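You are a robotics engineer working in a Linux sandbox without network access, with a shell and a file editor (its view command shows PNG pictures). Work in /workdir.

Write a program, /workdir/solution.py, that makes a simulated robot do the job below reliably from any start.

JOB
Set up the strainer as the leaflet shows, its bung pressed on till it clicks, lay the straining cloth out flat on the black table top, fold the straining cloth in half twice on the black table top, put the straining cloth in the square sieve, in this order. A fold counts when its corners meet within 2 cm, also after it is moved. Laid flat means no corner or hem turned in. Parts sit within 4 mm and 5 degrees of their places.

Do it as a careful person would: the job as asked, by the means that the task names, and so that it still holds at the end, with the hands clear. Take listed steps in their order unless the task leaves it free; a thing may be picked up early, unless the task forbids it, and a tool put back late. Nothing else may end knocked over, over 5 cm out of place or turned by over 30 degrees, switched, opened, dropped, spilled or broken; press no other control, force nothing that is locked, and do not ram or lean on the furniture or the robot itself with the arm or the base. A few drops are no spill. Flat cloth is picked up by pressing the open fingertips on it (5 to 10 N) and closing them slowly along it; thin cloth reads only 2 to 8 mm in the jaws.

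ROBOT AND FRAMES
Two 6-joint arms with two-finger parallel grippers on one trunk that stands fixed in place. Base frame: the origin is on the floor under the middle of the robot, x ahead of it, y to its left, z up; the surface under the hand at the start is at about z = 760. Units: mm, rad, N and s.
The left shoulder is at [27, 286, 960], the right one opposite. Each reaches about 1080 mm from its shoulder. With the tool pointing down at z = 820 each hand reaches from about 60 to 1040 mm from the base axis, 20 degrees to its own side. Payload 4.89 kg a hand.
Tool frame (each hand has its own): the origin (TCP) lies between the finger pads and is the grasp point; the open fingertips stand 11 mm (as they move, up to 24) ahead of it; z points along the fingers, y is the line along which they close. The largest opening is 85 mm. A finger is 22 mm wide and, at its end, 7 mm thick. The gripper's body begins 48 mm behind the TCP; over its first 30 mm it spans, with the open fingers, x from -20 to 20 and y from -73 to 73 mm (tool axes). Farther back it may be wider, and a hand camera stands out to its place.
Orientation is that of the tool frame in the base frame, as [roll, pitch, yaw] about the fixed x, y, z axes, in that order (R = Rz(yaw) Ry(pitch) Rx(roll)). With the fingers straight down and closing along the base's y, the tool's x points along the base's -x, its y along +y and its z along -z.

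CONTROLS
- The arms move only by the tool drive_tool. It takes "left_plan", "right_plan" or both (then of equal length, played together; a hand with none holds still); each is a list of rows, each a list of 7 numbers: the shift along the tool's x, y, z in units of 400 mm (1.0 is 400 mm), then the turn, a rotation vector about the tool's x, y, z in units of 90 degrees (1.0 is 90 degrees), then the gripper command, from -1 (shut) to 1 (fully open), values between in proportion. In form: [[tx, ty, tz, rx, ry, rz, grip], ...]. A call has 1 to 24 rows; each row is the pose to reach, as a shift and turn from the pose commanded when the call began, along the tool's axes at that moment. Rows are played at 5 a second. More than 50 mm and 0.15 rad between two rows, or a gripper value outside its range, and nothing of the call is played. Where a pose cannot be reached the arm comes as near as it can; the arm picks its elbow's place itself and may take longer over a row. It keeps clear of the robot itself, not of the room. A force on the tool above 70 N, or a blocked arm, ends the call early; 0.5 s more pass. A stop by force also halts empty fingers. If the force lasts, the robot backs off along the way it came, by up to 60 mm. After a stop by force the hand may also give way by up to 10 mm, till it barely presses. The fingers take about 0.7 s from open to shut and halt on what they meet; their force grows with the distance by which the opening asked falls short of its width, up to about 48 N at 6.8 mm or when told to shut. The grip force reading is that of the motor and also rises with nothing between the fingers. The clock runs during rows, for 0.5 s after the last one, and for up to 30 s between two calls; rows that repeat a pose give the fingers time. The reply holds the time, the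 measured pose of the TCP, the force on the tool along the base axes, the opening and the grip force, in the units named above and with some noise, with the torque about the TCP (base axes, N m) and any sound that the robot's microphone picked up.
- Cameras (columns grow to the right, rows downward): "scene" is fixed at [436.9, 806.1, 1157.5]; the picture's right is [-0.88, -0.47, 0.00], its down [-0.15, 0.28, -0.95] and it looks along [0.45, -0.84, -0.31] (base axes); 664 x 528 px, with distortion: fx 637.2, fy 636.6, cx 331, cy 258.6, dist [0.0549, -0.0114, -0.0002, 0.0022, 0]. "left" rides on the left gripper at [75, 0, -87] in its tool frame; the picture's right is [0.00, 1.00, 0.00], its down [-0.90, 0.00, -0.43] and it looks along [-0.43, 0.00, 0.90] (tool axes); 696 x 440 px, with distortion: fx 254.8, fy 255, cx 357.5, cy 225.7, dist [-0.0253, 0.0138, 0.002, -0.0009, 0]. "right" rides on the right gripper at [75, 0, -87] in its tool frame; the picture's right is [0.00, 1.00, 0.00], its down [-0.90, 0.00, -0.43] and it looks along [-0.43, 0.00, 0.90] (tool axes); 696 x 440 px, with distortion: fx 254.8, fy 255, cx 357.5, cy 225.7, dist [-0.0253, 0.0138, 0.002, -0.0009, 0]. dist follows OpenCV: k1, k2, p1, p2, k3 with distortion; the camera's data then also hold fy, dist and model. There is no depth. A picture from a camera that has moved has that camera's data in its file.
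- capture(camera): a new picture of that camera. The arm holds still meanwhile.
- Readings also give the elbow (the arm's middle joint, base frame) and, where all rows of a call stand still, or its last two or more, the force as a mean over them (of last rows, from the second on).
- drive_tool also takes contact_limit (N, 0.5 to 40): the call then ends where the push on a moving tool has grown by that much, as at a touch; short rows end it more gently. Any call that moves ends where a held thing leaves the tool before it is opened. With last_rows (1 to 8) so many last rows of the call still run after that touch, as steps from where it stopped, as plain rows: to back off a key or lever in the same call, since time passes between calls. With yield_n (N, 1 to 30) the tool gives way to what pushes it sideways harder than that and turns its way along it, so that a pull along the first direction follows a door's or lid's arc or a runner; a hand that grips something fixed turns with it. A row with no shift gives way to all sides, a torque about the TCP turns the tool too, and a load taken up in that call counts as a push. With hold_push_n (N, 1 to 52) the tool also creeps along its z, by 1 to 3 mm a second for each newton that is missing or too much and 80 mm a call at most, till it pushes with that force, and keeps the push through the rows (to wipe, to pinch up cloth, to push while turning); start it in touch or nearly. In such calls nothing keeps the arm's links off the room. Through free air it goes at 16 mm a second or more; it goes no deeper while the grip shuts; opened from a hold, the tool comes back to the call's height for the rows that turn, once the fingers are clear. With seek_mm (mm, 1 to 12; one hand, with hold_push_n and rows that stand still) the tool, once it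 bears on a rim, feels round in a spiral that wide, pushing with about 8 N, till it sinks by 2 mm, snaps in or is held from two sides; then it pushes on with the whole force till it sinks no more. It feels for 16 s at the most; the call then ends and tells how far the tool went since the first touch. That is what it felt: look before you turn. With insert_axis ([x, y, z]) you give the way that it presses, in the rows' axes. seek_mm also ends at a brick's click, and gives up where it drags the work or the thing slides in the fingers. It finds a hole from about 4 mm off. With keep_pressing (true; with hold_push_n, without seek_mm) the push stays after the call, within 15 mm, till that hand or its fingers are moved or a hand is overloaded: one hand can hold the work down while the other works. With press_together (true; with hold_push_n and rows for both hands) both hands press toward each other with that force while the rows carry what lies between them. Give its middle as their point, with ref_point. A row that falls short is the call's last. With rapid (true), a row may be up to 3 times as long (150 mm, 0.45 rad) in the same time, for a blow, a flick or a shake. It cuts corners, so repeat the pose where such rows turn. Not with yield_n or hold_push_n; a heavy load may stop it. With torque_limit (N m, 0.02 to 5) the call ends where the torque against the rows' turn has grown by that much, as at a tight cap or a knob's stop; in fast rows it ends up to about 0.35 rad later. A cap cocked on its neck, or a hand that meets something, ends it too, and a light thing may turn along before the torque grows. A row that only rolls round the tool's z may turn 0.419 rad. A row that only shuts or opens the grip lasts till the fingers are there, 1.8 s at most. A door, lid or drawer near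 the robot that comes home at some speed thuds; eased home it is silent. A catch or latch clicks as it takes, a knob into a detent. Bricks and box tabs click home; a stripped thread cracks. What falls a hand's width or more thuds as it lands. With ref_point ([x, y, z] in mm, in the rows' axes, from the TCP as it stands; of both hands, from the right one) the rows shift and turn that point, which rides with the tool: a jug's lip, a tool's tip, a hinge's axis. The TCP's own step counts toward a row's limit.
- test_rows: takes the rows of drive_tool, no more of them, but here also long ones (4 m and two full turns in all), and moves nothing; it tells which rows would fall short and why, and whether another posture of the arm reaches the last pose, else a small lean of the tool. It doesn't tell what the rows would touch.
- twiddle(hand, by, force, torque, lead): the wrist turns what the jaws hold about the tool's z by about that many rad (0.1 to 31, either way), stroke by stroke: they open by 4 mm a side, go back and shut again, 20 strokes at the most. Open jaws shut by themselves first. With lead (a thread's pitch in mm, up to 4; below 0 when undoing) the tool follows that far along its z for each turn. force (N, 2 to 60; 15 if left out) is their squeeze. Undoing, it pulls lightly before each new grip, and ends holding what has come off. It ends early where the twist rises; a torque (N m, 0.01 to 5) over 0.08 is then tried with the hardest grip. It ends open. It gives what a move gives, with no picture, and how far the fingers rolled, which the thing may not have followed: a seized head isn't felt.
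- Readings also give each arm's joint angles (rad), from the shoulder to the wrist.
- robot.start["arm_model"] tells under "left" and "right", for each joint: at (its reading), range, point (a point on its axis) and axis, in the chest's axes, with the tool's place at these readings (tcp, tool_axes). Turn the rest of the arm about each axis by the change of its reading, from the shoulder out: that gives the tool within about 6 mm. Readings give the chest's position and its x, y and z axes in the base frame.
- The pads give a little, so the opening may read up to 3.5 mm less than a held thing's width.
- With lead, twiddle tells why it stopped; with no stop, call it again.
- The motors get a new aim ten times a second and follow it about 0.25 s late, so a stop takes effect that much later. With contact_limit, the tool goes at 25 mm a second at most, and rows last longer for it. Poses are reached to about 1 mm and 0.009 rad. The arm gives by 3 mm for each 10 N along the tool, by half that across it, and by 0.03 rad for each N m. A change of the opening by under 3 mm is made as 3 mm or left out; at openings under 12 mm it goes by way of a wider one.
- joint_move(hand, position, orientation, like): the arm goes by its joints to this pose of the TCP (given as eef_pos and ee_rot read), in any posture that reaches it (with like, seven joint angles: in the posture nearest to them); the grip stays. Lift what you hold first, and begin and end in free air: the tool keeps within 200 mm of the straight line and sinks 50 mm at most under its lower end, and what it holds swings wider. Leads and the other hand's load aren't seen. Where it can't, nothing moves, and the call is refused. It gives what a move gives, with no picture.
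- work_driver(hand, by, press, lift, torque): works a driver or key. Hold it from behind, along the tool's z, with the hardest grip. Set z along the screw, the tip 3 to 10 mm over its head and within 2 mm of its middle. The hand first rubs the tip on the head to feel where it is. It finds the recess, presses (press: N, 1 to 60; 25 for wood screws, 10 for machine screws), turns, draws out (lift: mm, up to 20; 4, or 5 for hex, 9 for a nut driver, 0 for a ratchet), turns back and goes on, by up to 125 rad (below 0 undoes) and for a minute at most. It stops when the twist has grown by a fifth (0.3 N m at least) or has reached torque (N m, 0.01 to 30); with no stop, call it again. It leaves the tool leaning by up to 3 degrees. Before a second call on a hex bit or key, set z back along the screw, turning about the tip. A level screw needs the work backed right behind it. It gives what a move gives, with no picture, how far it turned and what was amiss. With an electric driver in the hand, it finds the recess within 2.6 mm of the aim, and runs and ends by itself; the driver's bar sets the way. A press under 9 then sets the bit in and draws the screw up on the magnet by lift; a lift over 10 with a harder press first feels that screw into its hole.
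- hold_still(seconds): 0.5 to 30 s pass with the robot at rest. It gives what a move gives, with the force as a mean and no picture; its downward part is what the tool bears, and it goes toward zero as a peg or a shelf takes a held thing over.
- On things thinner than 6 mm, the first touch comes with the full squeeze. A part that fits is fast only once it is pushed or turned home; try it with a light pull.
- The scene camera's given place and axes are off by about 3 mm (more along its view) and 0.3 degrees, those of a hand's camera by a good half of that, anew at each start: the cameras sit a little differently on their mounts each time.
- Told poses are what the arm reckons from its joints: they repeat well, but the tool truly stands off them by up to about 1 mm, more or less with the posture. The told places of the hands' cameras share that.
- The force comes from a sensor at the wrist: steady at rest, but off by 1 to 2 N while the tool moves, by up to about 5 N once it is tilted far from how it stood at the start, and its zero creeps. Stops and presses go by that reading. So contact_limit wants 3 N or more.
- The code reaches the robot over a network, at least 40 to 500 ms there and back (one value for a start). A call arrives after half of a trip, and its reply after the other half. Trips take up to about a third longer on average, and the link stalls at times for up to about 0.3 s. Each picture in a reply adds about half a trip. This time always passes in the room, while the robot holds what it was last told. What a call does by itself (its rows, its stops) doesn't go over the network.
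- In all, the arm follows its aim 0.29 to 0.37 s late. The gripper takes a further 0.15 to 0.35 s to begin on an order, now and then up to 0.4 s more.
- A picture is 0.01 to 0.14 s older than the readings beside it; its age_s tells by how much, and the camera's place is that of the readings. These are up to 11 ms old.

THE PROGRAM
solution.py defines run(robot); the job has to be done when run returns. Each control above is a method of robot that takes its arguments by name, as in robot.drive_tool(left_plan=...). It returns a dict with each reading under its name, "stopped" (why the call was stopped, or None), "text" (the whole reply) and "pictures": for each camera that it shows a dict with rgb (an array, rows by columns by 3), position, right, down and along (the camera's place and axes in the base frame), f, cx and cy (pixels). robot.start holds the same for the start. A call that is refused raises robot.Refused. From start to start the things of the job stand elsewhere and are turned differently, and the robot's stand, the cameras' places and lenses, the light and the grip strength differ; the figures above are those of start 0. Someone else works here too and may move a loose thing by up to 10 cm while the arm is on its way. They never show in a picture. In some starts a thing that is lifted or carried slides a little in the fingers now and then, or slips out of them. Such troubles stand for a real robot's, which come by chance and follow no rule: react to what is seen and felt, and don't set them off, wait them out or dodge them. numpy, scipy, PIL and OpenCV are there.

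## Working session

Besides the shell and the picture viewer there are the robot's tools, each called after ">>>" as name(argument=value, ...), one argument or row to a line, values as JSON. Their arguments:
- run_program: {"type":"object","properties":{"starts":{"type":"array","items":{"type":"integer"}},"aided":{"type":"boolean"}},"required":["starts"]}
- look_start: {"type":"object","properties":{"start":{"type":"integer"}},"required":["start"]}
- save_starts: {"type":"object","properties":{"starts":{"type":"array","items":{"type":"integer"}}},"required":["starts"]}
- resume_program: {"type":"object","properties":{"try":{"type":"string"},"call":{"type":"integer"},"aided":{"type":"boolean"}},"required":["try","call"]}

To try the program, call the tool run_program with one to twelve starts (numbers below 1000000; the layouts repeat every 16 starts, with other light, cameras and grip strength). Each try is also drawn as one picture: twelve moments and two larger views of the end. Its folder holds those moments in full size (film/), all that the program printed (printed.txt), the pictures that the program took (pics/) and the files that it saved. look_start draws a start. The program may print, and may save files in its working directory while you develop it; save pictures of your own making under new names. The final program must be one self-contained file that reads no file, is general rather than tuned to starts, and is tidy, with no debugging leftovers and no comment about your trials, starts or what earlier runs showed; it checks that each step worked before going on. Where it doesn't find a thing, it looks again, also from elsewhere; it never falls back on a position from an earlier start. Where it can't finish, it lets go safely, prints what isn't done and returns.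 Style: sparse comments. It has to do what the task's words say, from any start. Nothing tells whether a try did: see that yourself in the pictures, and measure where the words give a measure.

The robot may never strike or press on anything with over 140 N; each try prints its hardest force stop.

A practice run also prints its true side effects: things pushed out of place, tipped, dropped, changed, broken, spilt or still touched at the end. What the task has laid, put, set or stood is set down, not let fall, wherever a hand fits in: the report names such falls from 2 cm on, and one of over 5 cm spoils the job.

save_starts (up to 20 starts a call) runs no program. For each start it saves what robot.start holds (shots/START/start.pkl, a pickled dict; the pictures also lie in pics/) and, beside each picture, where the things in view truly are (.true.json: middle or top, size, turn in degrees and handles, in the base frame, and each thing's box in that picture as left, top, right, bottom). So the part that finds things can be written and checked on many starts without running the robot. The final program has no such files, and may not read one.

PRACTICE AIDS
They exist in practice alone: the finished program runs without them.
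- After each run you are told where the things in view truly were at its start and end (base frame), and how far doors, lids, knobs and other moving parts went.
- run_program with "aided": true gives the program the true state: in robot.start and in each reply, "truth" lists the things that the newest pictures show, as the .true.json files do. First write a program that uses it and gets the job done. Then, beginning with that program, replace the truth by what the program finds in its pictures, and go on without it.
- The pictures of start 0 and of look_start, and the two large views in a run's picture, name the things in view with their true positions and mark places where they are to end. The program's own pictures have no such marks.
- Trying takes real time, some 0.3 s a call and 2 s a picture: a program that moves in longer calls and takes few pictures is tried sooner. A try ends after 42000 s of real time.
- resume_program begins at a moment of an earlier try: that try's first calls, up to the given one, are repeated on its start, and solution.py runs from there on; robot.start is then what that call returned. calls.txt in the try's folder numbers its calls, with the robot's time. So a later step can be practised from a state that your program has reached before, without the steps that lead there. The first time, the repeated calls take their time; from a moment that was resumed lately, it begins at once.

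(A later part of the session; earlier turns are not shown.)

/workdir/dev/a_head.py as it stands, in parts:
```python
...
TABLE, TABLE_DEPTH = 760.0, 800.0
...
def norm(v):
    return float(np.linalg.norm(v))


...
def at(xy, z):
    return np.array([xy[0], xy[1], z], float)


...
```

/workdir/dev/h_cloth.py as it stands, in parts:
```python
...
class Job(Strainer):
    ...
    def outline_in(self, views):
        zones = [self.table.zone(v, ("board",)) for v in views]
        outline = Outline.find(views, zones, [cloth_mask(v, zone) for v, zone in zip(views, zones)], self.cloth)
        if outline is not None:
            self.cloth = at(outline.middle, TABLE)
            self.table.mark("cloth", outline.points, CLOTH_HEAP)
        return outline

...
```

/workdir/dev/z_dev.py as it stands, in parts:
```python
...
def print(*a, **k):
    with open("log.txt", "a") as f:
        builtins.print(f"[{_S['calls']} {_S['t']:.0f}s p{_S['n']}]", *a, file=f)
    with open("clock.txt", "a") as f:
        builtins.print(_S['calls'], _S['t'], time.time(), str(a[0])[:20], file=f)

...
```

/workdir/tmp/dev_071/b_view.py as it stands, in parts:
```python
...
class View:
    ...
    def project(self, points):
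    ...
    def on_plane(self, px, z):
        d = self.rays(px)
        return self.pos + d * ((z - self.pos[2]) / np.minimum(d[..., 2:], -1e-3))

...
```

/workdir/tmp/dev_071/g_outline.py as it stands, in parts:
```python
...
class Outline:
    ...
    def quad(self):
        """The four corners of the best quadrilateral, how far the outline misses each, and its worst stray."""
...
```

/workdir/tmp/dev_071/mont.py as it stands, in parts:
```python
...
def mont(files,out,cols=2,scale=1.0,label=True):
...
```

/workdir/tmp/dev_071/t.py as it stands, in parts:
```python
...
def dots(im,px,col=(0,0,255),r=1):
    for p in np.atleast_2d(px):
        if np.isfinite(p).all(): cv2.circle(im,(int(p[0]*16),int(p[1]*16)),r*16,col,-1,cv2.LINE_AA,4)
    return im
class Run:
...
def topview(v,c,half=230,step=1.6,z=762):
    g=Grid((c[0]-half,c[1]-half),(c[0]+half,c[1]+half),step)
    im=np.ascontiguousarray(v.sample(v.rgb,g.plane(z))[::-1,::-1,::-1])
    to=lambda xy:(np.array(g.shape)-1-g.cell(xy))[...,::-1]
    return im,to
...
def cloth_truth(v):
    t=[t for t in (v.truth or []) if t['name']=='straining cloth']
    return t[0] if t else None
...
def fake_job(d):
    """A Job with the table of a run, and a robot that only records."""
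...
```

```bash
cd /workdir; cat dev/d_table.py; sed -n 1,134p dev/t.py | head -140; dev/py <<'E'
r=Run('086_start95')
for n,m in enumerate(r.meta,1):
    t=[(x['name'][:12],np.round(x.get('centre',x.get('top',[0]))).astype(int).tolist()) for x in m['truth'] or [] if x['name'] in('support bar','square sieve','straining pan')]
    if n>95: print(n,m['call'],m['cam'],t)
E
```

```text
# ---------------------------------------------------------------- the table

class Table:
    """What stands where on the table, as a map of heights."""

    def __init__(self):
        self.grid = Grid((150, -800), (1250, 850), 3.0)
        self.top = np.zeros(self.grid.shape, bool)
        self.edge, self.things = 0.0, {}
        self.leaflet = np.zeros(self.grid.shape)

    def mark(self, name, corners, height):
        self.things[name] = self.grid.polygon(corners), height

    def heights(self, without=(), margin=0.0):
        out = self.leaflet.copy()
        for name, (mask, height) in self.things.items():
            if name not in without:
                out = np.maximum(out, mask * height)
        if margin:
            out = cv2.dilate(out, disc(np.ceil(margin / self.grid.step)))
        return TABLE + out

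    def bare(self, without=()):
        return self.top & (self.heights(without) <= TABLE)

    def room(self, without=()):
        """The distance from each cell to the nearest thing or edge."""
        return ndimage.distance_transform_edt(np.pad(self.bare(without), 1))[1:-1, 1:-1] * self.grid.step

    def zone(self, view, without=()):
        """The pixels in which only the table top, the cloth or the things named can show."""
        rows, cols = np.indices(view.grey.shape)
        px = np.dstack([cols, rows])[::2, ::2].astype(float)
        heights = self.heights(("cloth", *without), 6.0)
        ok = self.grid.value(morph(self.top, cv2.MORPH_ERODE, 1), view.on_plane(px, TABLE))
        for z in TABLE + np.array([0.5, 20, 40, 60, 84]):
            ok &= self.grid.value(heights, view.on_plane(px, z), 0) < z
        return cv2.resize(ok.astype(np.uint8), view.grey.shape[::-1], interpolation=cv2.INTER_NEAREST) > 0

    def find_top(self, views):
        """The top ends toward the robot where the floor begins to show."""
        grid = self.grid
        floor = []
        for v in views:
            c = cv2.GaussianBlur(v.colour, (0, 0), 1.0)
            floor.append(((c[..., 0] - c[..., 2]) / (c.mean(2) + 10) > 0.17) & (v.tint(0) < 0.25))
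        shows = np.zeros(grid.shape, bool)
        for v, mask in zip(views, floor):
            shows |= common_mask([v], [mask], grid, TABLE)
        shows = morph(shows, cv2.MORPH_OPEN, 2)
        x, y = grid.xy[:, 0, 0], grid.xy[0, :, 1]
        middle = np.abs(y - 50) < 400
        rows = np.flatnonzero((shows[:, middle].mean(1) > 0.3) & (x < 560))
        if not len(rows):
            return False
        band = np.abs(x - x[rows[-1]]) < 40
        ends = [(y[j], x[np.flatnonzero(shows[:, j] & band)[-1]]) for j in np.flatnonzero(middle)
                if (shows[:, j] & band).any()]
        ends = np.array(ends)
        line = least_squares(lambda k: k[0] + k[1] * ends[:, 0] - ends[:, 1], [x[rows[-1]], 0], loss="cauchy", f_scale=3).x
        self.top = grid.xy[..., 0] > line[0] + line[1] * grid.xy[..., 1] + 4
        self.top &= grid.xy[..., 0] < line[0] + TABLE_DEPTH
        self.edge = line[0]
        return True

    def trim_top(self):
        """Sideways, only the stretch that things stand on is known to be table."""
        y = self.grid.xy[..., 1]
        taken = y[self.things["board"][0] | self.things["pan"][0]]
        self.top &= (y > taken.min()) & (y < taken.max() + 15)

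    def find_board(self, views):
        grid = self.grid
        masks = [np.maximum(v.tint(2), v.tint(1)) > 0.1 for v in views]
        plane = grid.plane(TABLE + BOARD_HEIGHT)
        votes = sum((v.sample(v.tint(2), plane) > 0.12) * v.sees(plane) * 1.0 for v in views)
        blue = (votes > 0) & common_mask(views, [morph(m, cv2.MORPH_CLOSE, 8) for m in masks], grid, plane[0, 0, 2], 1)
        blue = morph(morph(blue & (grid.xy[..., 0] > grid.xy[self.top][:, 0].min()), cv2.MORPH_OPEN, 2), cv2.MORPH_CLOSE, 6)
        found = blobs(blue, 25000 / grid.step ** 2)
        if not found:
            return False
        self.mark("board", cv2.boxPoints(cv2.minAreaRect(grid.xy[found[0]].astype(np.float32))), RAIL_HEIGHT)
        return True

    def find_leaflet(self, views):
        """The leaflet's foot is the long straight step from the dark table to white paper."""
        grid = self.grid
        plane = grid.plane(TABLE + 2)
        total, count = np.zeros(grid.shape, np.float32), np.zeros(grid.shape, np.float32)
        for v in views:
            level = np.log(v.sample(whiteness(v), plane) + 20)
            seen = morph(v.sees(plane), cv2.MORPH_ERODE, 3)
            total += np.clip(np.roll(level, -2, 0) - np.roll(level, 2, 0), 0, 0.7) * seen
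            count += seen
        step = total / np.maximum(count, 1) * (grid.xy[..., 0] < grid.xy[self.top][:, 0].max() - 60)
        step *= grid.xy[..., 0] > 560
        best = (0.3, None, 0.0)
        for yaw in np.radians(np.arange(-20, 21, 1.0)):
            kernel = np.zeros((151, 151), np.float32)
            ends = 75 + np.outer([-1, 1], toward(yaw + np.pi / 2)[:2]) * 210 / grid.step
            cv2.line(kernel, *(tuple(int(round(16 * c)) for c in e[::-1]) for e in ends), 1.0, 1, shift=4)
            score = cv2.filter2D(step.astype(np.float32), -1, kernel / kernel.sum()) * (np.abs(grid.xy[..., 1] - 70) < 280)
            cell = np.unravel_index(np.argmax(score), grid.shape)
            if score[cell] > best[0]:
                best = score[cell], grid.place(cell), yaw
        if best[1] is None:
            return False
        behind, aside = np.moveaxis((grid.xy - best[1]) @ turn(UP * best[2])[:2, :2], -1, 0)
        self.leaflet = np.clip(behind * 2.0 + 12, 0, 270) * ((behind > -4) & (np.abs(aside) < 222))
        return True

    def cloth_in(self, views):
        """The cloth's footprint on the map, or None."""
        masks = [cloth_mask(v, self.zone(v)) for v in views]
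        found = blobs(morph(common_mask(views, masks, self.grid, TABLE + 4, 1), cv2.MORPH_OPEN, 1), 8000 / self.grid.step ** 2)
        return found[0] if found else None

import sys,glob,json,pickle,time
sys.path.insert(0,'/workdir/dev')
for _f in sorted(glob.glob('/workdir/dev/[a-y]_*.py')): exec(compile(open(_f).read(),_f,'exec'))
from mont import mont
_S={}
np.set_printoptions(precision=2,suppress=True,linewidth=200)
def load(f,mount=None,opening=85):
    d=pickle.load(open(f,'rb'))
    pic,r=d[0],d[1]
    if len(d)>2:
        opening=d[2]
        if mount is None: mount=d[3]
    v=View(pic,None if pic['rgb'].shape[0]==528 else opening,mount);v.reply=r
    return v
def things(r,name): return [t for t in r['truth'] if t['name']==name and 'centre' in t]
def bgr(v): return v.rgb[...,::-1].copy()
def dots(im,px,col=(0,0,255),r=1):
    for p in np.atleast_2d(px):
        if np.isfinite(p).all(): cv2.circle(im,(int(p[0]*16),int(p[1]*16)),r*16,col,-1,cv2.LINE_AA,4)
    return im
class Run:
    def __init__(s,d):
        s.d=d if '/' in d else glob.glob(f'/workdir/runs/{d}')[0]
        s.meta=pickle.load(open(s.d+'/meta.pkl','rb'));s.files=sorted(glob.glob(s.d+'/pics/*.png'),key=lambda f:int(f.split('/')[-1].split('_')[0]))[-len(s.meta):]
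    def __len__(s): return len(s.meta)
    def __getitem__(s,n):
        n=n-1 if n>0 else n
        m=s.meta[n];pic=dict(m['pic']);pic['rgb']=cv2.imread(s.files[n])[...,::-1]
        v=View(pic,m['opening'],m['mount']);v.meta=m;v.truth=m['truth'];return v
    def show(s,ns,out='/workdir/tmp/a.png',cols=3,scale=.7):
        ims=[]
        for n in ns:
            im=cv2.imread(s.files[n-1 if n>0 else n]);cv2.putText(im,f'p{n}',(5,22),0,.8,(0,255,255),2);ims.append(im)
        mont(ims,out,cols,scale)
def topview(v,c,half=230,step=1.6,z=762):
    g=Grid((c[0]-half,c[1]-half),(c[0]+half,c[1]+half),step)
    im=np.ascontiguousarray(v.sample(v.rgb,g.plane(z))[::-1,::-1,::-1])
    to=lambda xy:(np.array(g.shape)-1-g.cell(xy))[...,::-1]
    return im,to
def sheet(pattern,tags,out='/workdir/tmp/a.png',cols=6,half=230,step=1.8,centre=None):
    ims=[]
    runs=sorted(glob.glob('/workdir/runs/'+pattern),key=lambda d:(d.split('/')[-1][:3],int(d.split('start')[-1])))
    for tag in tags:
        for d in runs:
            r=Run(d)
            for n,m in enumerate(r.meta):
                if m.get('tag')==tag:
                    v=r[n+1];t=[t for t in (v.truth or []) if t['name']=='straining cloth']
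                    if m['cam']=='scene':
                        c=v.project(np.array(t[0]['centre'])).astype(int);s=int(half/step)
                        im=cv2.getRectSubPix(bgr(v),(2*s,2*s),(float(c[0]),float(c[1])))
                    else:
                        im,to=topview(v,t[0]['centre'] if t else centre,half,step)
                        for i,k in enumerate(t[0]['own_corners'] if t else []):
                            p=to(v.on_plane(v.project(np.array(k)),762));dots(im,p,(0,0,255),2);cv2.putText(im,str(i),(int(p[0])+3,int(p[1])-3),0,.45,(255,0,0),1)
                    cv2.putText(im,f"{d.split('start')[-1]} {tag} p{n+1}",(3,14),0,.45,(0,255,255),1);ims.append(im)
    mont(ims,out,cols,1)
def table_of(r):
    views=[r[n] for n in range(1,5)]
    b=Bench.__new__(Bench);b.table=Table();t=b.table
    pan=search_pan(views);t.find_top(views);t.find_board(views);t.find_leaflet(views);b.set_pan(pan);t.trim_top()
    return t
def cloth_truth(v):
    t=[t for t in (v.truth or []) if t['name']=='straining cloth']
    return t[0] if t else None
def story(d,out='/workdir/tmp/a.png',cols=6,step=2.2,first=1,half=250,ret=False):
    r=Run(d);ims=[];last=None
    for n,m in enumerate(r.meta):
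        if n+1<first or not m.get('tag'): continue
        v=r[n+1];t=cloth_truth(v)
        if t is None: continue
        im,to=topview(v,t['centre'],half,step)
        for i,k in enumerate(t['own_corners']):
            p=to(v.on_plane(v.project(np.array(k)),762));dots(im,p,(0,0,255),2);cv2.putText(im,str(i),(int(p[0])+3,int(p[1])-3),0,.45,(255,0,0),1)
        cv2.putText(im,f"{d.split('start')[-1]} {m['tag']} p{n+1} {t['lies_open']}",(3,14),0,.45,(0,255,255),1);ims.append(im)
    if ret: return ims
    mont(ims,out,cols,1)
def stories(run,starts,cols=9,step=2.6,half=220,out='/workdir/tmp/a.png'):
    ims=[]
    for s in starts:
        r=Run(f'{run}_start{s}');a=[];last=None
        for n,m in enumerate(r.meta):
            if m.get('tag') not in ('see','sieve'): continue
            v=r[n+1];t=cloth_truth(v)
            if t is None: continue
            K=np.array(t['own_corners'])
            if last is not None and np.abs(K-last).max()<4: continue
            last=K
            im,to=topview(v,t['centre'],half,step)
            for i,k in enumerate(K):
                p=to(v.on_plane(v.project(k),762));dots(im,p,(0,0,255),2);cv2.putText(im,str(i),(int(p[0])+3,int(p[1])-3),0,.4,(255,0,0),1)
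            cv2.putText(im,f"{s} p{n+2} {t['lies_open']}",(3,12),0,.4,(0,255,255),1);a.append(im)
        if a: ims+=a+[np.zeros_like(a[0])]*((-len(a))%cols)
    mont(ims,out,cols,1)
import os
def fake_job(d):
    """A Job with the table of a run, and a robot that only records."""
    r=Run(d);st=pickle.load(open(r.d+'/state.pkl','rb')) if os.path.exists(r.d+'/state.pkl') else None
    class Rb:
        class Refused(Exception): pass
        start=dict(r.meta[-1]['now'],arm_model={"left": {"point": [[60, 420, 0]]}, "right": {"point": [[60, -420, 0]]}})
        def test_rows(s,**k): return {'text':''}
    job=Job(Rb())
    if st:
        job.table.__dict__.update(st['table']|{'grid':job.table.grid});job.pan,job.sieve=st['pan'],st['sieve'];job.table.edge=job.table.grid.xy[job.table.top][:,0].min()-4
    return r,job
def flats(runs,lo=0.9,hi=2):
    for d in runs:
        r,job=fake_job(d)
        if job.sieve is None: continue
        for n,m in enumerate(r.meta):
            if m.get('tag')=='see' and m['cam']=='left' and n+1<len(r):
                t=cloth_truth(r[n+1])
                if t and lo<t['lies_open']<hi:
                    job.cloth=at(t['centre'],TABLE);o=job.outline_in([r[n+1],r[n+2]])
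                    if o: yield d,n+1,r,job,o,t
def crops(d,ns=None,size=240,out='/workdir/tmp/a.png',cols=4,px=340):
    r=Run(d);ims=[]
    for n in ns or range(1,len(r)+1):
        v=r[n];t=cloth_truth(v)
        if t is None: continue
        c=v.project(np.array(t['centre']))
        im=cv2.resize(cv2.getRectSubPix(bgr(v),(size,size),(float(c[0]),float(c[1]))),(px,px),interpolation=cv2.INTER_CUBIC);cv2.putText(im,f"p{n} {v.meta.get('tag')}",(3,14),0,.5,(0,255,255),1);ims.append(im)
    mont(ims,out,cols,1)
def tipcrops(d,ns,size=130,px=260,cols=5,out='/workdir/tmp/a.png'):
    r=Run(d);ims=[]
    for n in ns:
        v=r[n];t=cloth_truth(v);K=np.array(t['own_corners']);c=v.project(K.mean(0))
        im=cv2.resize(cv2.getRectSubPix(bgr(v),(size,size),(float(c[0]),float(c[1]))),(px,px),interpolation=cv2.INTER_CUBIC)
        for i,k in enumerate(K):
            p=(v.project(k)-c)*px/size+px/2;dots(im,p,(0,0,255),2);cv2.putText(im,str(i),(int(p[0])+3,int(p[1])-3),0,.4,(255,0,0),1)
        cv2.putText(im,f"p{n} {v.meta.get('tag')}",(3,14),0,.5,(0,255,255),1);ims.append(im)
    mont(ims,out,cols,1)
log=print
96 470 right [('straining pa', [678, 359, 790]), ('support bar', [748, 352, 803]), ('support bar', [678, 359, 803]), ('support bar', [608, 364, 803]), ('square sieve', [678, 357, 827]), ('square sieve', [678, 357, 813])]
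97 480 scene [('straining pa', [678, 359, 790]), ('support bar', [748, 352, 803]), ('support bar', [678, 359, 803]), ('support bar', [608, 364, 803]), ('square sieve', [678, 357, 827]), ('square sieve', [678, 357, 813])]
98 491 left [('straining pa', [678, 359, 790]), ('support bar', [748, 352, 803]), ('support bar', [678, 359, 803]), ('support bar', [608, 364, 803]), ('square sieve', [678, 357, 827]), ('square sieve', [678, 357, 813])]
99 492 right [('straining pa', [678, 359, 790]), ('support bar', [748, 352, 803]), ('support bar', [678, 359, 803]), ('support bar', [608, 364, 803]), ('square sieve', [678, 357, 827]), ('square sieve', [678, 357, 813])]
100 502 scene [('straining pa', [678, 359, 790]), ('support bar', [748, 352, 803]), ('support bar', [678, 359, 803]), ('support bar', [608, 364, 803]), ('square sieve', [678, 357, 827]), ('square sieve', [678, 357, 813])]
101 511 left [('straining pa', [678, 359, 790]), ('support bar', [748, 352, 803]), ('support bar', [678, 359, 803]), ('support bar', [608, 364, 803]), ('square sieve', [678, 357, 827]), ('square sieve', [678, 357, 813])]
102 512 right [('straining pa', [678, 359, 790]), ('support bar', [748, 352, 803]), ('support bar', [678, 359, 803]), ('support bar', [608, 364, 803]), ('square sieve', [678, 357, 827]), ('square sieve', [678, 357, 813])]
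103 526 left [('straining pa', [677, 360, 790]), ('support bar', [746, 353, 803]), ('support bar', [677, 360, 803]), ('support bar', [608, 371, 814]), ('square sieve', [677, 362, 838]), ('square sieve', [677, 361, 824])]
104 527 right [('straining pa', [677, 360, 790]), ('support bar', [746, 353, 803]), ('support bar', [677, 360, 803]), ('support bar', [608, 371, 814]), ('square sieve', [677, 362, 838]), ('square sieve', [677, 361, 824])]
105 537 scene [('straining pa', [677, 360, 790]), ('support bar', [746, 353, 803]), ('support bar', [677, 360, 803]), ('support bar', [608, 371, 814]), ('square sieve', [677, 362, 838]), ('square sieve', [677, 361, 824])]
106 548 left [('straining pa', [677, 360, 790]), ('support bar', [746, 353, 803]), ('support bar', [677, 360, 803]), ('support bar', [608, 371, 814]), ('square sieve', [677, 362, 838]), ('square sieve', [677, 361, 824])]
107 549 right [('straining pa', [677, 360, 790]), ('support bar', [746, 353, 803]), ('support bar', [677, 360, 803]), ('support bar', [608, 371, 814]), ('square sieve', [677, 362, 838]), ('square sieve', [677, 361, 824])]
```

```bash
cd /workdir; cat dev/lg2; dev/lg2 086 80 81 82 83 85 | cut -c1-190
```

```text
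#!/usr/bin/env python3
# lg2 run starts... : one line per cloth round
import sys,re,glob
run=sys.argv[1]
for s in sys.argv[2:]:
    L=open(f'/workdir/runs/{run}_start{s}/log.txt').read().split('\n');print('==',s);out='';tr='';on=False
    for l in L:
        if 'ASSEMBLED' in l: on=True
        if not on: continue
        m=re.match(r'\[(\d+) (\d+)s p(\d+)\] (.*)',l)
        if not m:
            if 'Error' in l: out+=' !'+l[:80]
            continue
        c,t,p,x=m.groups();x=x.strip()
        nums=lambda z:[float(v) for v in re.findall(r'-?\d+\.?\d*(?:e-?\d+)?',z)]
        if x.startswith('truth'):
            n=nums(x);tr=' '.join(f'{int(n[3*i])},{int(n[3*i+1])}'+('^' if n[3*i+2]>772 else '') for i in range(4))+f' o{n[13]}'
            K=[n[3*i:3*i+3] for i in range(4)];import math;g=max(math.dist(a,b) for a in K for b in K)
            if g<60: tr+=f' GAP{g:.0f}'
        elif x.startswith('quad'):
            print(out);n=nums(x);out=f'{c} p{p} {tr} a{n[17]:.2f}'+(' cut' if n[18]>0 else '')
            if n[17]>.85 or n[16]<12: out+=' S'+'/'.join(str(int(v)) for v in n[8:12])+f' b{max(n[12:16]):.0f} s{n[16]:.0f}'
            tr=''
        elif x.startswith('ACT'): out+=' |'+re.sub(r' \d$','',x[4:]) if 'fold' not in x else ' |'+x[4:]
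        elif x.startswith('plan') and 'smooth' not in out:
            h=re.findall(r"'(\w)\w+', array\(\[ *(-?\d+)\., *(-?\d+)\.\]",x);k=re.match(r'plan \[(\d*)',x).group(1)
            out+=(f' #{k}' if k!='0' else '')+' '+' '.join(f'{a}{b},{c}' for a,b,c in h)
        elif x.startswith('pinched'): out+=' w'+'/'.join(f'{v:.1f}' for v in nums(x))
        elif x.startswith('span'): out+=f' sp{nums(x)[0]:.0f}'
        elif x.startswith('lay'):
            n=nums(x);out+=f' {"away" if n[2]>0 else "tow"}@{int(n[0])},{int(n[1])}'+(f'x{n[4]}/{n[5]}/{n[6]}' if (n[4],n[5])!=(1,0) else '')
        elif x.startswith(('gentle','corners','>>','ASSEM','plan','Trace','if _S')): pass
        else: out+=' !'+x.replace('the cloth: ','')[:int(90)]
    print(out)
== 80

194 p58 677,-97 776,-86 752,-33^ 559,-22 o0.22 a0.22 |hem st0 r707,-122 l780,-29 w4.3/1.9 sp266 away@724,4
216 p61 699,-119 678,115 629,15 510,-106 o0.55 a0.57 |pair st0 r537,-96 l737,-132 w1.7/2.9 !the left hand can't get there
234 p63 697,-118 704,-31 584,-91 524,-99^ o0.31 a0.31 |hem st0 r579,-51 l728,-20 w1.2/1.9 sp173 tow@413,4
254 p66 656,145 443,96 465,-67 577,-125 o0.57 a0.58 |bulge st0 r640,119 l460,137 w1.9/1.9 sp200 away@724,4
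275 p69 667,-107 691,118 527,48 489,-93 o0.6 a0.62 |pair st1 #1 l512,-72 r698,-92 w0.7/2.4 !the cloth isn't in the fingers
299 p71 554,-168^ 491,22^ 648,99 575,-101 o0.33 a0.33 |bulge st0 l630,79 r478,-0 w1.9/3.1 sp209 tow@413,4
319 p74 645,-69 407,-83^ 411,140 621,117 o0.59 a0.60 |pair st0 r637,-104 l614,92 w1.7/1.7 sp223 away@724,4
339 p77 744,-84 451,-63^ 450,182 746,158 o0.84 a0.86 S310/267/300/277 b7 s15 |pair st0 r722,145 l473,166 w1.9/1.9 sp220 away@724,4
361 p80 448,-170 433,135^ 735,159 746,-149 o0.95 a0.99 S307/309/308/311 b5 s7 |fold 1 r598,-138 l586,128 w1.9/1.9 sp271 tow@437,61
379 p83 575,-98 577,212 578,218 575,-94 o0.5 a0.52 S158/320/161/318 b5 s4 |fold 2 l502,61 r560,60 w2.9/560.0/-81.0/762.0 w4.8 sp129 tow@442,61 !sieve [823.01 318.79 843.55   0.02   0.     0.
409 p90 601,-17 573,-6 582,7 557,-47 o0.31 GAP60 a0.30 |pair st0 r589,5 l452,124 w1.7/1.9 sp164 away@724,4 !stopped in row 5 (right hand): the held thing left the tool; the commanded pose is
437 p93 620,68^ 574,54 643,106 496,-22 o0.25 a0.24 |pair st0 l542,171 r488,13 w1.9/1.7 sp226 tow@413,4
457 p96 610,-5 415,128 531,125 402,-121 o0.39 a0.40 |pair st0 r424,-100 l582,-7 w1.9/1.7 sp237 away@724,4
478 p99 744,166 441,141 456,-166 754,-144 o0.95 a0.98 S306/308/309/307 b5 s8 |fold 1 r607,-130 l594,134 w1.9/1.9 sp271 tow@437,61
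496 p102 576,216 573,210 572,-99 576,-95 o0.5 a0.51 S156/320/159/316 b7 s4 |fold 2 l502,61 r560,60 w3.1/581.0/181.0/773.0 w3.6 sp126 tow@442,61 !sieve [823.28 318.62 843.33   0.02   0.     0
526 p109 563,-33 572,-19 580,-14 559,-25 o0.27 GAP27 a0.27 S161/158/160/155 b7 s8 |transfer l410,53 w1.9 !in sieve [154. 163. 164. 158.] 1.0375366364576784 0.0 (array([2.57, 1.88, 5.92, 3.86
== 81

184 p59 666,79 748,36^ 768,136 573,140 o0.28 a0.28 |bulge st0 l578,145 r742,127 w1.7/2.1 sp211 away@628,112
205 p62 347,274 388,-39 623,-2 637,238 o0.79 a0.81 |pair st0 l362,251 r398,-10 w0.0/1.7 !the fingers didn't get hold of the cloth
221 p64 342,285 377,-28 611,-11 635,241 o0.85 a0.87 S266/257/302/308 b3 s22 |pair st0 r611,239 l371,272 w2.1/2.1 sp214 away@628,112
242 p67 632,269 328,195 382,-44 661,-35 o0.87 a0.89 S281/319/314/277 b14 s26 |pair st1 r611,251 l356,192 w1.7/1.7 sp247 away@628,112
263 p70 643,-16 610,238 347,267 349,-33 o0.9 a0.92 S293/277/286/307 b5 s11 |smooth
278 p72 639,-54 630,242 345,265 332,-41 o0.97 a0.99 S315/310/309/312 b9 s8 |smooth
293 p74 640,-58 638,236 344,266 332,-43 o0.97 a1.00 S317/312/312/314 b12 s13 |pair st0 r356,-29 l618,-42 w1.7/2.1 sp242 away@628,112
315 p77 655,260 345,266 337,-45 642,-46 o0.99 a1.01 S313/312/310/317 b10 s8 |smooth
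330 p79 655,263 339,267 335,-46 644,-51 o1.0 a1.02 S315/315/317/318 b6 s5 |fold 1 r491,-27 l497,246 w2.1/2.1 sp272 tow@539,109x1.0/2.0/0.7
348 p82 681,264 678,261 679,-51 676,-49 o0.5 a0.52 S159/320/161/319 b4 s3 |fold 2 !no way to reach the cloth
355 p84 681,264 678,261 679,-51 676,-49 o0.5 a0.52 S159/319/161/317 b5 s4 |fold 2 !no way to reach the cloth
362 p86 681,264 678,261 679,-51 676,-49 o0.5 a0.52 S160/320/162/318 b6 s5 |fold 2 !no way to reach the cloth
369 p88 681,264 678,261 679,-51 676,-49 o0.5 a0.52 S159/319/161/318 b4 s4 |fold 2 !no way to reach the cloth
376 p90 681,264 678,261 679,-51 676,-49 o0.5 a0.52 S160/321/161/318 b5 s4 |fold 2 !no way to reach the cloth
383 p92 681,264 678,261 679,-51 676,-49 o0.5 a0.52 S159/320/161/318 b5 s4 |fold 2 !no way to reach the cloth
390 p94 681,264 678,261 679,-51 676,-49 o0.5 a0.52 S159/319/161/318 b5 s4 |fold 2 !no way to reach the cloth
397 p96 681,264 678,261 679,-51 676,-49 o0.5 a0.52 S159/321/162/319 b6 s4 |fold 2 !no way to reach the cloth !    if _S["mishaps"] > _S.get("cap", 8): raise RuntimeError("dev cap") !RuntimeE
== 82

269 p91 639,-157 704,-183 796,-110 562,-32 o0.35 a0.35 |hem st0 r579,-41 l697,-19 w1.6/1.6 sp119 tow@354,-69x1.0/4.0/0.0
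289 p94 572,-205 561,-79 476,27 346,-155 o0.44 a0.45 |pair st0 r366,-153 l559,-176 w1.6/1.6 sp227 away@571,-83
311 p97 614,32 315,68 269,-240 561,-248 o0.96 a0.97 S299/304/308/308 b10 s12 |smooth
326 p99 614,34 305,76 268,-238 567,-261 o0.99 a0.99 S313/313/320/317 b12 s9 |pair st0 r590,24 l328,59 w1.2/0.0 !the fingers didn't get hold of the cloth
344 p101 587,57 283,79 267,-237 565,-241 o0.97 a0.98 S311/311/309/317 b14 s10 |pair st0 r559,36 l311,60 w1.6/1.9 sp221 away@571,-83
366 p104 599,-227 575,73 272,66 288,-246 o0.99 a1.00 S312/313/316/315 b10 s12 |smooth
381 p106 603,-224 577,73 273,70 290,-243 o0.99 a1.00 cut S313/311/317/317 b12 s12 |pair st1 r317,-229 l576,-213 w0.9/1.6 sp415 away@738,-121x0.85/5.0/0.0 !stopped in row 4 (left hand): the f
412 p111 399,208 460,64 326,50 501,220^ o0.32 a0.30 cut |bulge st0 r358,54 l395,181 w1.2/4.3 sp388 tow@372,-72x1.0/4.0/0.0
433 p114 406,132 412,-78 352,-288 424,-41 o0.3 a0.27 |bulge st1 r356,-260 l439,-65 w2.8/5.6 sp235 away@571,-83
456 p119 376,148 545,10 585,-225 543,46 o0.38 a0.36 cut |hem st0 r574,-198 l565,7 w1.9/3.1 sp205 away@571,-83
479 p124 397,184^ 546,21 570,-211 556,50 o0.41 a0.39 cut |bulge st1 r558,-186 l473,33 w1.9/1.9 sp254 tow@354,-69x1.0/4.0/0.0
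498 p127 417,148 432,6 342,-215 442,2 o0.35 a0.34 |hem st2 l413,130 r488,33 w3.7/1.6 sp125 away@571,-83
518 p130 621,-7 471,-60 272,-191 508,-148 o0.47 a0.46 |hem st0 l299,-174 r463,-189 w1.6/1.6 sp162 tow@287,-83
541 p135 508,-174 528,-15 263,21 317,-193 o0.7 a0.69 cut |bulge st0 l520,-212 r325,-221 w1.9/4.0 sp208 away@571,-83
562 p138 522,38 383,64 316,-228 565,-202 o0.71 a0.72 |pair st1 l390,40 r337,-207 w1.9/1.6 sp238 tow@287,-83
581 p141 520,27 284,69 267,-227 551,-194 o0.89 a0.91 S285/265/278/310 b14 s29 |pair st0 r296,-215 l529,-178 w1.9/1.9 sp212 away@571,-83
603 p144 321,113 276,-178 579,-234 583,58 o0.91 a0.93 S309/291/299/295 b8 s17 |smooth
618 p146 315,114 270,-185 578,-233 603,71 o0.96 a0.97 cut S314/294/314/309 b6 s13 |pair st0 r298,-177 l556,-214 w0.0/1.6 !the fingers didn't get hold of the cloth
634 p148 321,112 263,-188 565,-241 607,57 o0.95 a0.96 cut S309/298/316/308 b9 s8 |smooth
649 p150 318,113 262,-188 566,-244 607,57 o0.96 a0.97 cut S312/307/316/310 b10 s7 |smooth
664 p152 316,114 263,-189 568,-246 606,57 o0.96 a0.97 cut S310/307/319/311 b10 s8 |hem st1 l332,90 r294,-159 w1.9/0.0 !the fingers didn't get hold of the cloth
680 p154 314,116 252,-184 558,-240 595,63 o0.96 a0.97 cut S307/307/313/307 b12 s12 |hem st1 l326,89 r286,-150 w1.6/1.6 sp251 tow@354,-69x1.0/4.0/0.0 !Stopped: no success with the cloth. Not 
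== 83

204 p66 744,-32 857,-81^ 890,14 640,73 o0.33 a0.33 |pair st0 r861,24 l667,77 w1.6/1.6 sp221 away@724,10
226 p69 433,170 428,-144 743,-146 726,155 o0.95 a0.98 S317/291/308/315 b5 s11 |smooth
241 p71 442,173 439,-142 754,-130 742,167 o0.97 a0.99 S320/294/306/317 b4 s12 |pair st0 r463,-125 l729,-116 w0.8/1.6 sp258 away@724,10
263 p74 447,-140 686,-128 747,172 435,169 o0.9 a0.94 S272/314/312/313 b6 s9 |pair st1 r706,-104 l731,153 w1.6/0.5 !the cloth isn't in the fingers
286 p76 557,47 608,-86^ 574,86 490,136 o0.37 a0.37 |pair st0 r597,-104 l495,105 w2.3/1.6 sp270 away@724,10
306 p79 660,-96 747,-142^ 768,91 726,190 o0.39 a0.39 |pair st1 #1 l643,109 r692,-127 w1.6/2.1 sp264 tow@416,13
325 p82 558,-78 451,-136 531,89 463,167 o0.35 a0.34 |pair st2 r544,-51 l491,154 w1.6/1.3 sp234 away@724,10
345 p85 723,-156 411,-109 477,193 694,146 o0.88 a0.90 S318/307/242/307 b6 s9 |pair st0 r438,-98 l700,-137 w1.6/1.6 sp236 away@724,10
367 p88 750,170 745,-135 438,-128 437,175 o0.96 a0.99 S312/309/314/307 b7 s8 |fold 1 r595,-108 l595,156 w1.6/2.1 sp265 tow@437,61
385 p91 579,209 578,-93 578,-93 577,216 o0.49 a0.51 S160/310/160/317 b5 s4 |fold 2 r503,61 l561,62 w3.6/594.0/161.0/773.0 w2.9 sp121 tow@442,61 !sieve [807.23 320.16 843.95  -0.21   0.    -0
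421 p101 527,146 580,145 584,147 556,137 o0.28 GAP57 a0.28 S178/154/171/155 b6 s4 |pair st0 r443,3 l571,19 w3.9/4.7 sp111 away@724,16
444 p104 578,22 602,88 600,93 609,16 o0.27 a0.27 |hem st1 l619,72 r742,53 w2.1/0.0 !the fingers didn't get hold of the cloth
460 p106 578,22 600,83 600,83 608,12 o0.27 a0.26 |pair st1 r725,-52 l620,58 w3.6/2.1 sp137 away@724,16
481 p109 600,39 752,99 600,77 614,32 o0.21 a0.21 |bulge st2 l618,16 r715,-59 w5.2/3.6 sp117 tow@416,22
500 p112 422,106 556,11 455,135 434,90 o0.21 a0.20 |pair st3 r385,4 l537,-10 w0.0/0.0 !the fingers didn't get hold of the cloth
516 p114 431,110 560,25 463,137 443,93 o0.22 a0.21 |bulge st3 l535,15 r417,-29 w0.8/2.3 sp413 away@712,1x0.85/1.0/0.0
538 p117 528,-196 617,-143 553,-75 549,-167 o0.22 a0.21 |hem st4 r563,-189 w2.9
556 p119 575,-179 480,27 509,-69 581,-98 o0.25 a0.25 |hem st5 r597,-108 l585,8 w3.6/1.6 sp146 away@724,16
576 p122 628,-97 534,89^ 527,86 609,-67 o0.33 a0.33 |pair st0 r723,-57 l621,136 w0.0/2.1 !the fingers didn't get hold of the cloth
592 p124 624,-101 534,104^ 517,91 594,-57 o0.35 a0.35 |pair st0 r720,-50 l618,144 w0.0/2.1 !the fingers didn't get hold of the cloth
608 p126 623,-96 533,110^ 515,95 588,-50 o0.35 a0.35 |pair st0 r716,-43 l616,147 w2.1/2.1 sp173 away@724,16
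628 p129 634,-132 649,126 583,172 589,-136 o0.5 a0.53 |pair st0 l596,151 r601,-109 w1.6/0.5 sp253 tow@416,22 !the cloth isn't in the fingers !Stopped: no success with the cloth. Not done: sp
== 85

279 p93 754,-77 856,-104 773,38 611,-46 o0.34 a0.35 |pair st0 #1 l639,-37 r756,-77 w1.2/2.8 sp126 tow@413,7
299 p96 422,-63 538,-160 582,8 406,104 o0.37 a0.37 |bulge st1 l558,-6 r526,-152 w2.0/2.0 sp252 away@703,4
319 p99 441,-165 739,-141 741,146 434,146 o0.91 a0.94 S308/295/306/312 b9 s21 |smooth
334 p101 437,-165 748,-149 740,158 424,150 o1.0 a1.01 S317/311/319/318 b6 s9 |fold 1 r594,-139 l584,131 w1.6/2.0 sp272 tow@437,61
352 p104 579,-94 577,-87 579,222 579,221 o0.49 a0.52 S160/320/161/318 b5 s5 |fold 2 l503,62 r561,63 w3.6/584.0/-63.0/761.0 w2.8 sp114 tow@442,61 !sieve [740.16 353.63 844.24   0.82  -0.    -
382 p111 567,-22 556,-21 569,-23 572,-22 o0.25 GAP16 a0.25 S156/162/144/156 b4 s6 |transfer l417,60 w1.6 !in sieve [191. 197.  97. 179.] 1.0178822589679486 0.2869822485207101 (array([4.11, 0
419 p116 639,-10 590,7 522,95 578,114 o0.3 a0.30 |pair st0 r622,11 l521,195 w1.2/2.4 sp222 away@703,4
439 p119 418,31 649,-152 629,32 587,95 o0.69 a0.71 |pair st0 r446,23 l657,-123 w0.0/1.6 !the fingers didn't get hold of the cloth
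455 p121 418,33 652,-163 628,23 585,94 o0.69 a0.72 |pair st0 r450,25 l657,-129 w1.6/2.0 !the left hand can't get there !while setting the cloth down: the right hand can't get there !while li
```

```bash
cd /workdir; grep -A12 "^\[381 " runs/086_start82/log.txt | cut -c1-330 | tail -12; grep -A22 "^\[39[0-9] " runs/086_start82/log.txt | cut -c1-330 | head -30; echo; tail -32 runs/086_start85/log.txt | cut -c1-330 | head -24; echo; grep -B6 -A6 "can't get there" runs/086_start80/log.txt | cut -c1-330
```

```text
[382 772s p106] plan [0] [('right', array([ 317., -229.]), 0.0), ('left', array([ 576., -213.]), 0.0)]
[387 785s p106] pinched [('right', 0.9), ('left', 1.6)]
[391 802s p106] span 415.01811742547443
[392 802s p107]    truth [[433, 138, 1069], [417, 156, 824], [350, -7, 761], [443, 216, 833]] 1093.0 0.17 [246 187 252 248]
[392 802s p107] lay [ 738. -121.] [ 0.99 -0.14] 0.85 5 0.0
[398 820s p107]    >> stops so far: 1, the hardest at 85 N | stopped in row 4 (left hand): the force on the tool passed its limit at 85 N (the readings are from after the stop); the commanded pose is now the measured one
[398 820s p107] the cloth: stopped in row 4 (left hand): the force on the tool passed its limit at 85 N (the readings are from after the stop); the commanded pose is now the measured one
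[399 822s p107]    >> stops so far: 1, the hardest at 85 N
[400 826s p107]    >> stops so far: 1, the hardest at 85 N
[401 829s p107]    >> stops so far: 1, the hardest at 85 N
[402 833s p107]    >> stops so far: 1, the hardest at 85 N
[403 834s p107]    >> stops so far: 1, the hardest at 85 N
[391 802s p106] span 415.01811742547443
[392 802s p107]    truth [[433, 138, 1069], [417, 156, 824], [350, -7, 761], [443, 216, 833]] 1093.0 0.17 [246 187 252 248]
[392 802s p107] lay [ 738. -121.] [ 0.99 -0.14] 0.85 5 0.0
[398 820s p107]    >> stops so far: 1, the hardest at 85 N | stopped in row 4 (left hand): the force on the tool passed its limit at 85 N (the readings are from after the stop); the commanded pose is now the measured one
[398 820s p107] the cloth: stopped in row 4 (left hand): the force on the tool passed its limit at 85 N (the readings are from after the stop); the commanded pose is now the measured one
[399 822s p107]    >> stops so far: 1, the hardest at 85 N
[400 826s p107]    >> stops so far: 1, the hardest at 85 N
[401 829s p107]    >> stops so far: 1, the hardest at 85 N
[402 833s p107]    >> stops so far: 1, the hardest at 85 N
[403 834s p107]    >> stops so far: 1, the hardest at 85 N
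[404 836s p107]    >> stops so far: 1, the hardest at 85 N
[405 837s p107]    >> stops so far: 1, the hardest at 85 N
[406 838s p107]    >> stops so far: 1, the hardest at 85 N
[407 844s p107]    >> stops so far: 1, the hardest at 85 N
[408 844s p108]    truth [[399, 208, 761], [460, 64, 771], [326, 50, 761], [501, 220, 773]] 798.0 0.32 [156 135 244 103]
[409 844s p109]    truth [[399, 208, 761], [460, 64, 771], [326, 50, 761], [501, 220, 773]] 798.0 0.32 [156 135 244 103]
[410 847s p109]    >> stops so far: 1, the hardest at 85 N
[411 847s p110]    truth [[399, 208, 761], [460, 64, 771], [326, 50, 761], [501, 220, 773]] 798.0 0.32 [156 135 244 103]
[412 847s p111]    truth [[399, 208, 761], [460, 64, 771], [326, 50, 761], [501, 220, 773]] 798.0 0.32 [156 135 244 103]
[412 847s p111] quad [[327.0, 49.0], [518.0, 37.0], [505.0, 221.0], [334.0, 241.0]] [192. 185. 172. 192.] [ 2.  4.  2. 59.] 66.7 0.305 0.10471204188481675
[412 847s p111] corners [([327, 50], 0.96), ([385, 1], 0.12), ([519, 43], 0.04), ([406, 206], 0.07), ([370, 197], 0.08)] 0.009721899367581988 105.10145083458704
[412 847s p111] ACT bulge st0 0
[413 847s p111] plan [0] [('right', array([358.,  54.]), 0.0), ('left', array([395., 181.]), 0.0)]
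[414 852s p111]    >> stops so far: 1, the hardest at 85 N
[415 853s p111]    >> stops so far: 1, the hardest at 85 N
[416 855s p111]    >> stops so far: 1, the hardest at 85 N
[417 864s p111]    >> stops so far: 1, the hardest at 85 N
[418 866s p111]    >> stops so far: 1, the hardest at 85 N

    return self.play(self.rows(ways, step), **options)
           ~~~~~~~~~^^^^^^^^^^^^^^^^^^^^^^^^^^^^^^^^^^
  File "solution.py", line 835, in play
    raise (Slipped if "left the tool" in why else Mishap)(why)
<run_path>.Mishap: stopped in row 2 (left hand): the arm was blocked (arm near the other arm); the commanded pose is now the measured one

During handling of the above exception, another exception occurred:

Traceback (most recent call last):
  File "solution.py", line 2536, in run
    main(Spy(robot))
    ~~~~^^^^^^^^^^^^
  File "solution.py", line 2454, in run
    steps[0][1]()
    ~~~~~~~~~~~^^
  File "solution.py", line 2530, in _do_cloth2
    _do_cloth(job); print("FINISHED", peek(job))
    ~~~~~~~~~^^^^^
  File "solution.py", line 2445, in do_cloth
    self.persist("the cloth", self.cloth_step, CLOTH_ROUNDS)
    ~~~~~~~~~~~~^^^^^^^^^^^^^^^^^^^^^^^^^^^^^^^^^^^^^^^^^^^^
  File "solution.py", line 1128, in persist
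    self.recover()
    ~~~~~~~~~~~~^^

[219 508s p61]    >> stops so far: 1, the hardest at 70 N
[220 510s p61]    >> stops so far: 1, the hardest at 70 N
[221 514s p61]    >> stops so far: 1, the hardest at 70 N
[222 515s p61]    >> stops so far: 1, the hardest at 70 N
[222 515s p61] pinched [('right', 1.7), ('left', 2.9)]
[223 520s p61]    >> left hand out of reach, approached as far as the arm can: row 10 (row 10: joint 3 at its end (1 is at the shoulder); short by 19.0 mm and 0.035 rad) | stops so far: 1, the hardest at 70 N
[223 520s p61] the cloth: the left hand can't get there
[224 521s p61]    >> stops so far: 1, the hardest at 70 N
[225 524s p61]    >> stops so far: 1, the hardest at 70 N
[226 527s p61]    >> stops so far: 1, the hardest at 70 N
[227 532s p61]    >> stops so far: 1, the hardest at 70 N
[228 534s p61]    >> stops so far: 1, the hardest at 70 N
[229 536s p61]    >> stops so far: 1, the hardest at 70 N
```

```bash
cd /workdir; dev/py <<'E'
ims=[]
for d,ns in (('086_start82',(98,103,105,149)),('086_start81',(71,73,76))):
    r,job=fake_job(d)
    for n in ns:
        t=cloth_truth(r[n+1]);job.cloth=at(t['centre'],TABLE);o=job.outline_in([r[n],r[n+1]]);c,b,s=o.quad()
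        k=int(np.argmax(b));K=np.array(t['own_corners']);j=np.argmin(np.linalg.norm(K[:,:2]-c[k],axis=1))
        print(d,n,b.round(),K[j],c[k],np.linalg.norm(K-np.roll(K,-1,0),axis=1).round())
        for v in (r[n],r[n+1]):
            im,to=topview(v,c[k],50,0.4);dots(im,to(c[k]),(0,255,0),2);dots(im,to(v.on_plane(v.project(K[j]),762)),(0,0,255),2)
            cv2.putText(im,f"{d[-2:]} p{n} b{b[k]:.0f} z{K[j][2]-760:.0f}",(3,14),0,.45,(0,255,255),1);ims.append(im)
mont(ims,'/workdir/tmp/a.png',6,1)
E
```

```text
086_start82 98 [ 1. 12.  8.  4.] [ 567. -261.  761.] [ 581.93 -275.3 ] [312. 316. 300. 299.]
086_start82 103 [ 5.  3. 11.  1.] [575.  73. 761.] [589.92  83.53] [301. 303. 312. 312.]
086_start82 105 [ 5.  4. 11.  2.] [577.  73. 761.] [590.04  84.54] [298. 304. 313. 314.]
086_start82 149 [ 4.  6. 10.  2.] [607.  57. 761.] [626.42  55.47] [306. 309. 304. 294.]
086_start81 71 [ 5.  7. 10.  4.] [630. 242. 761.] [652.02 252.76] [296. 286. 306. 307.]
086_start81 73 [ 4.  7. 12.  4.] [638. 236. 761.] [654.38 252.54] [294. 296. 309. 308.]
086_start81 76 [ 3. 10.  1.  4.] [642. -46. 761.] [647.09 -50.04] [310. 311. 305. 306.]
```

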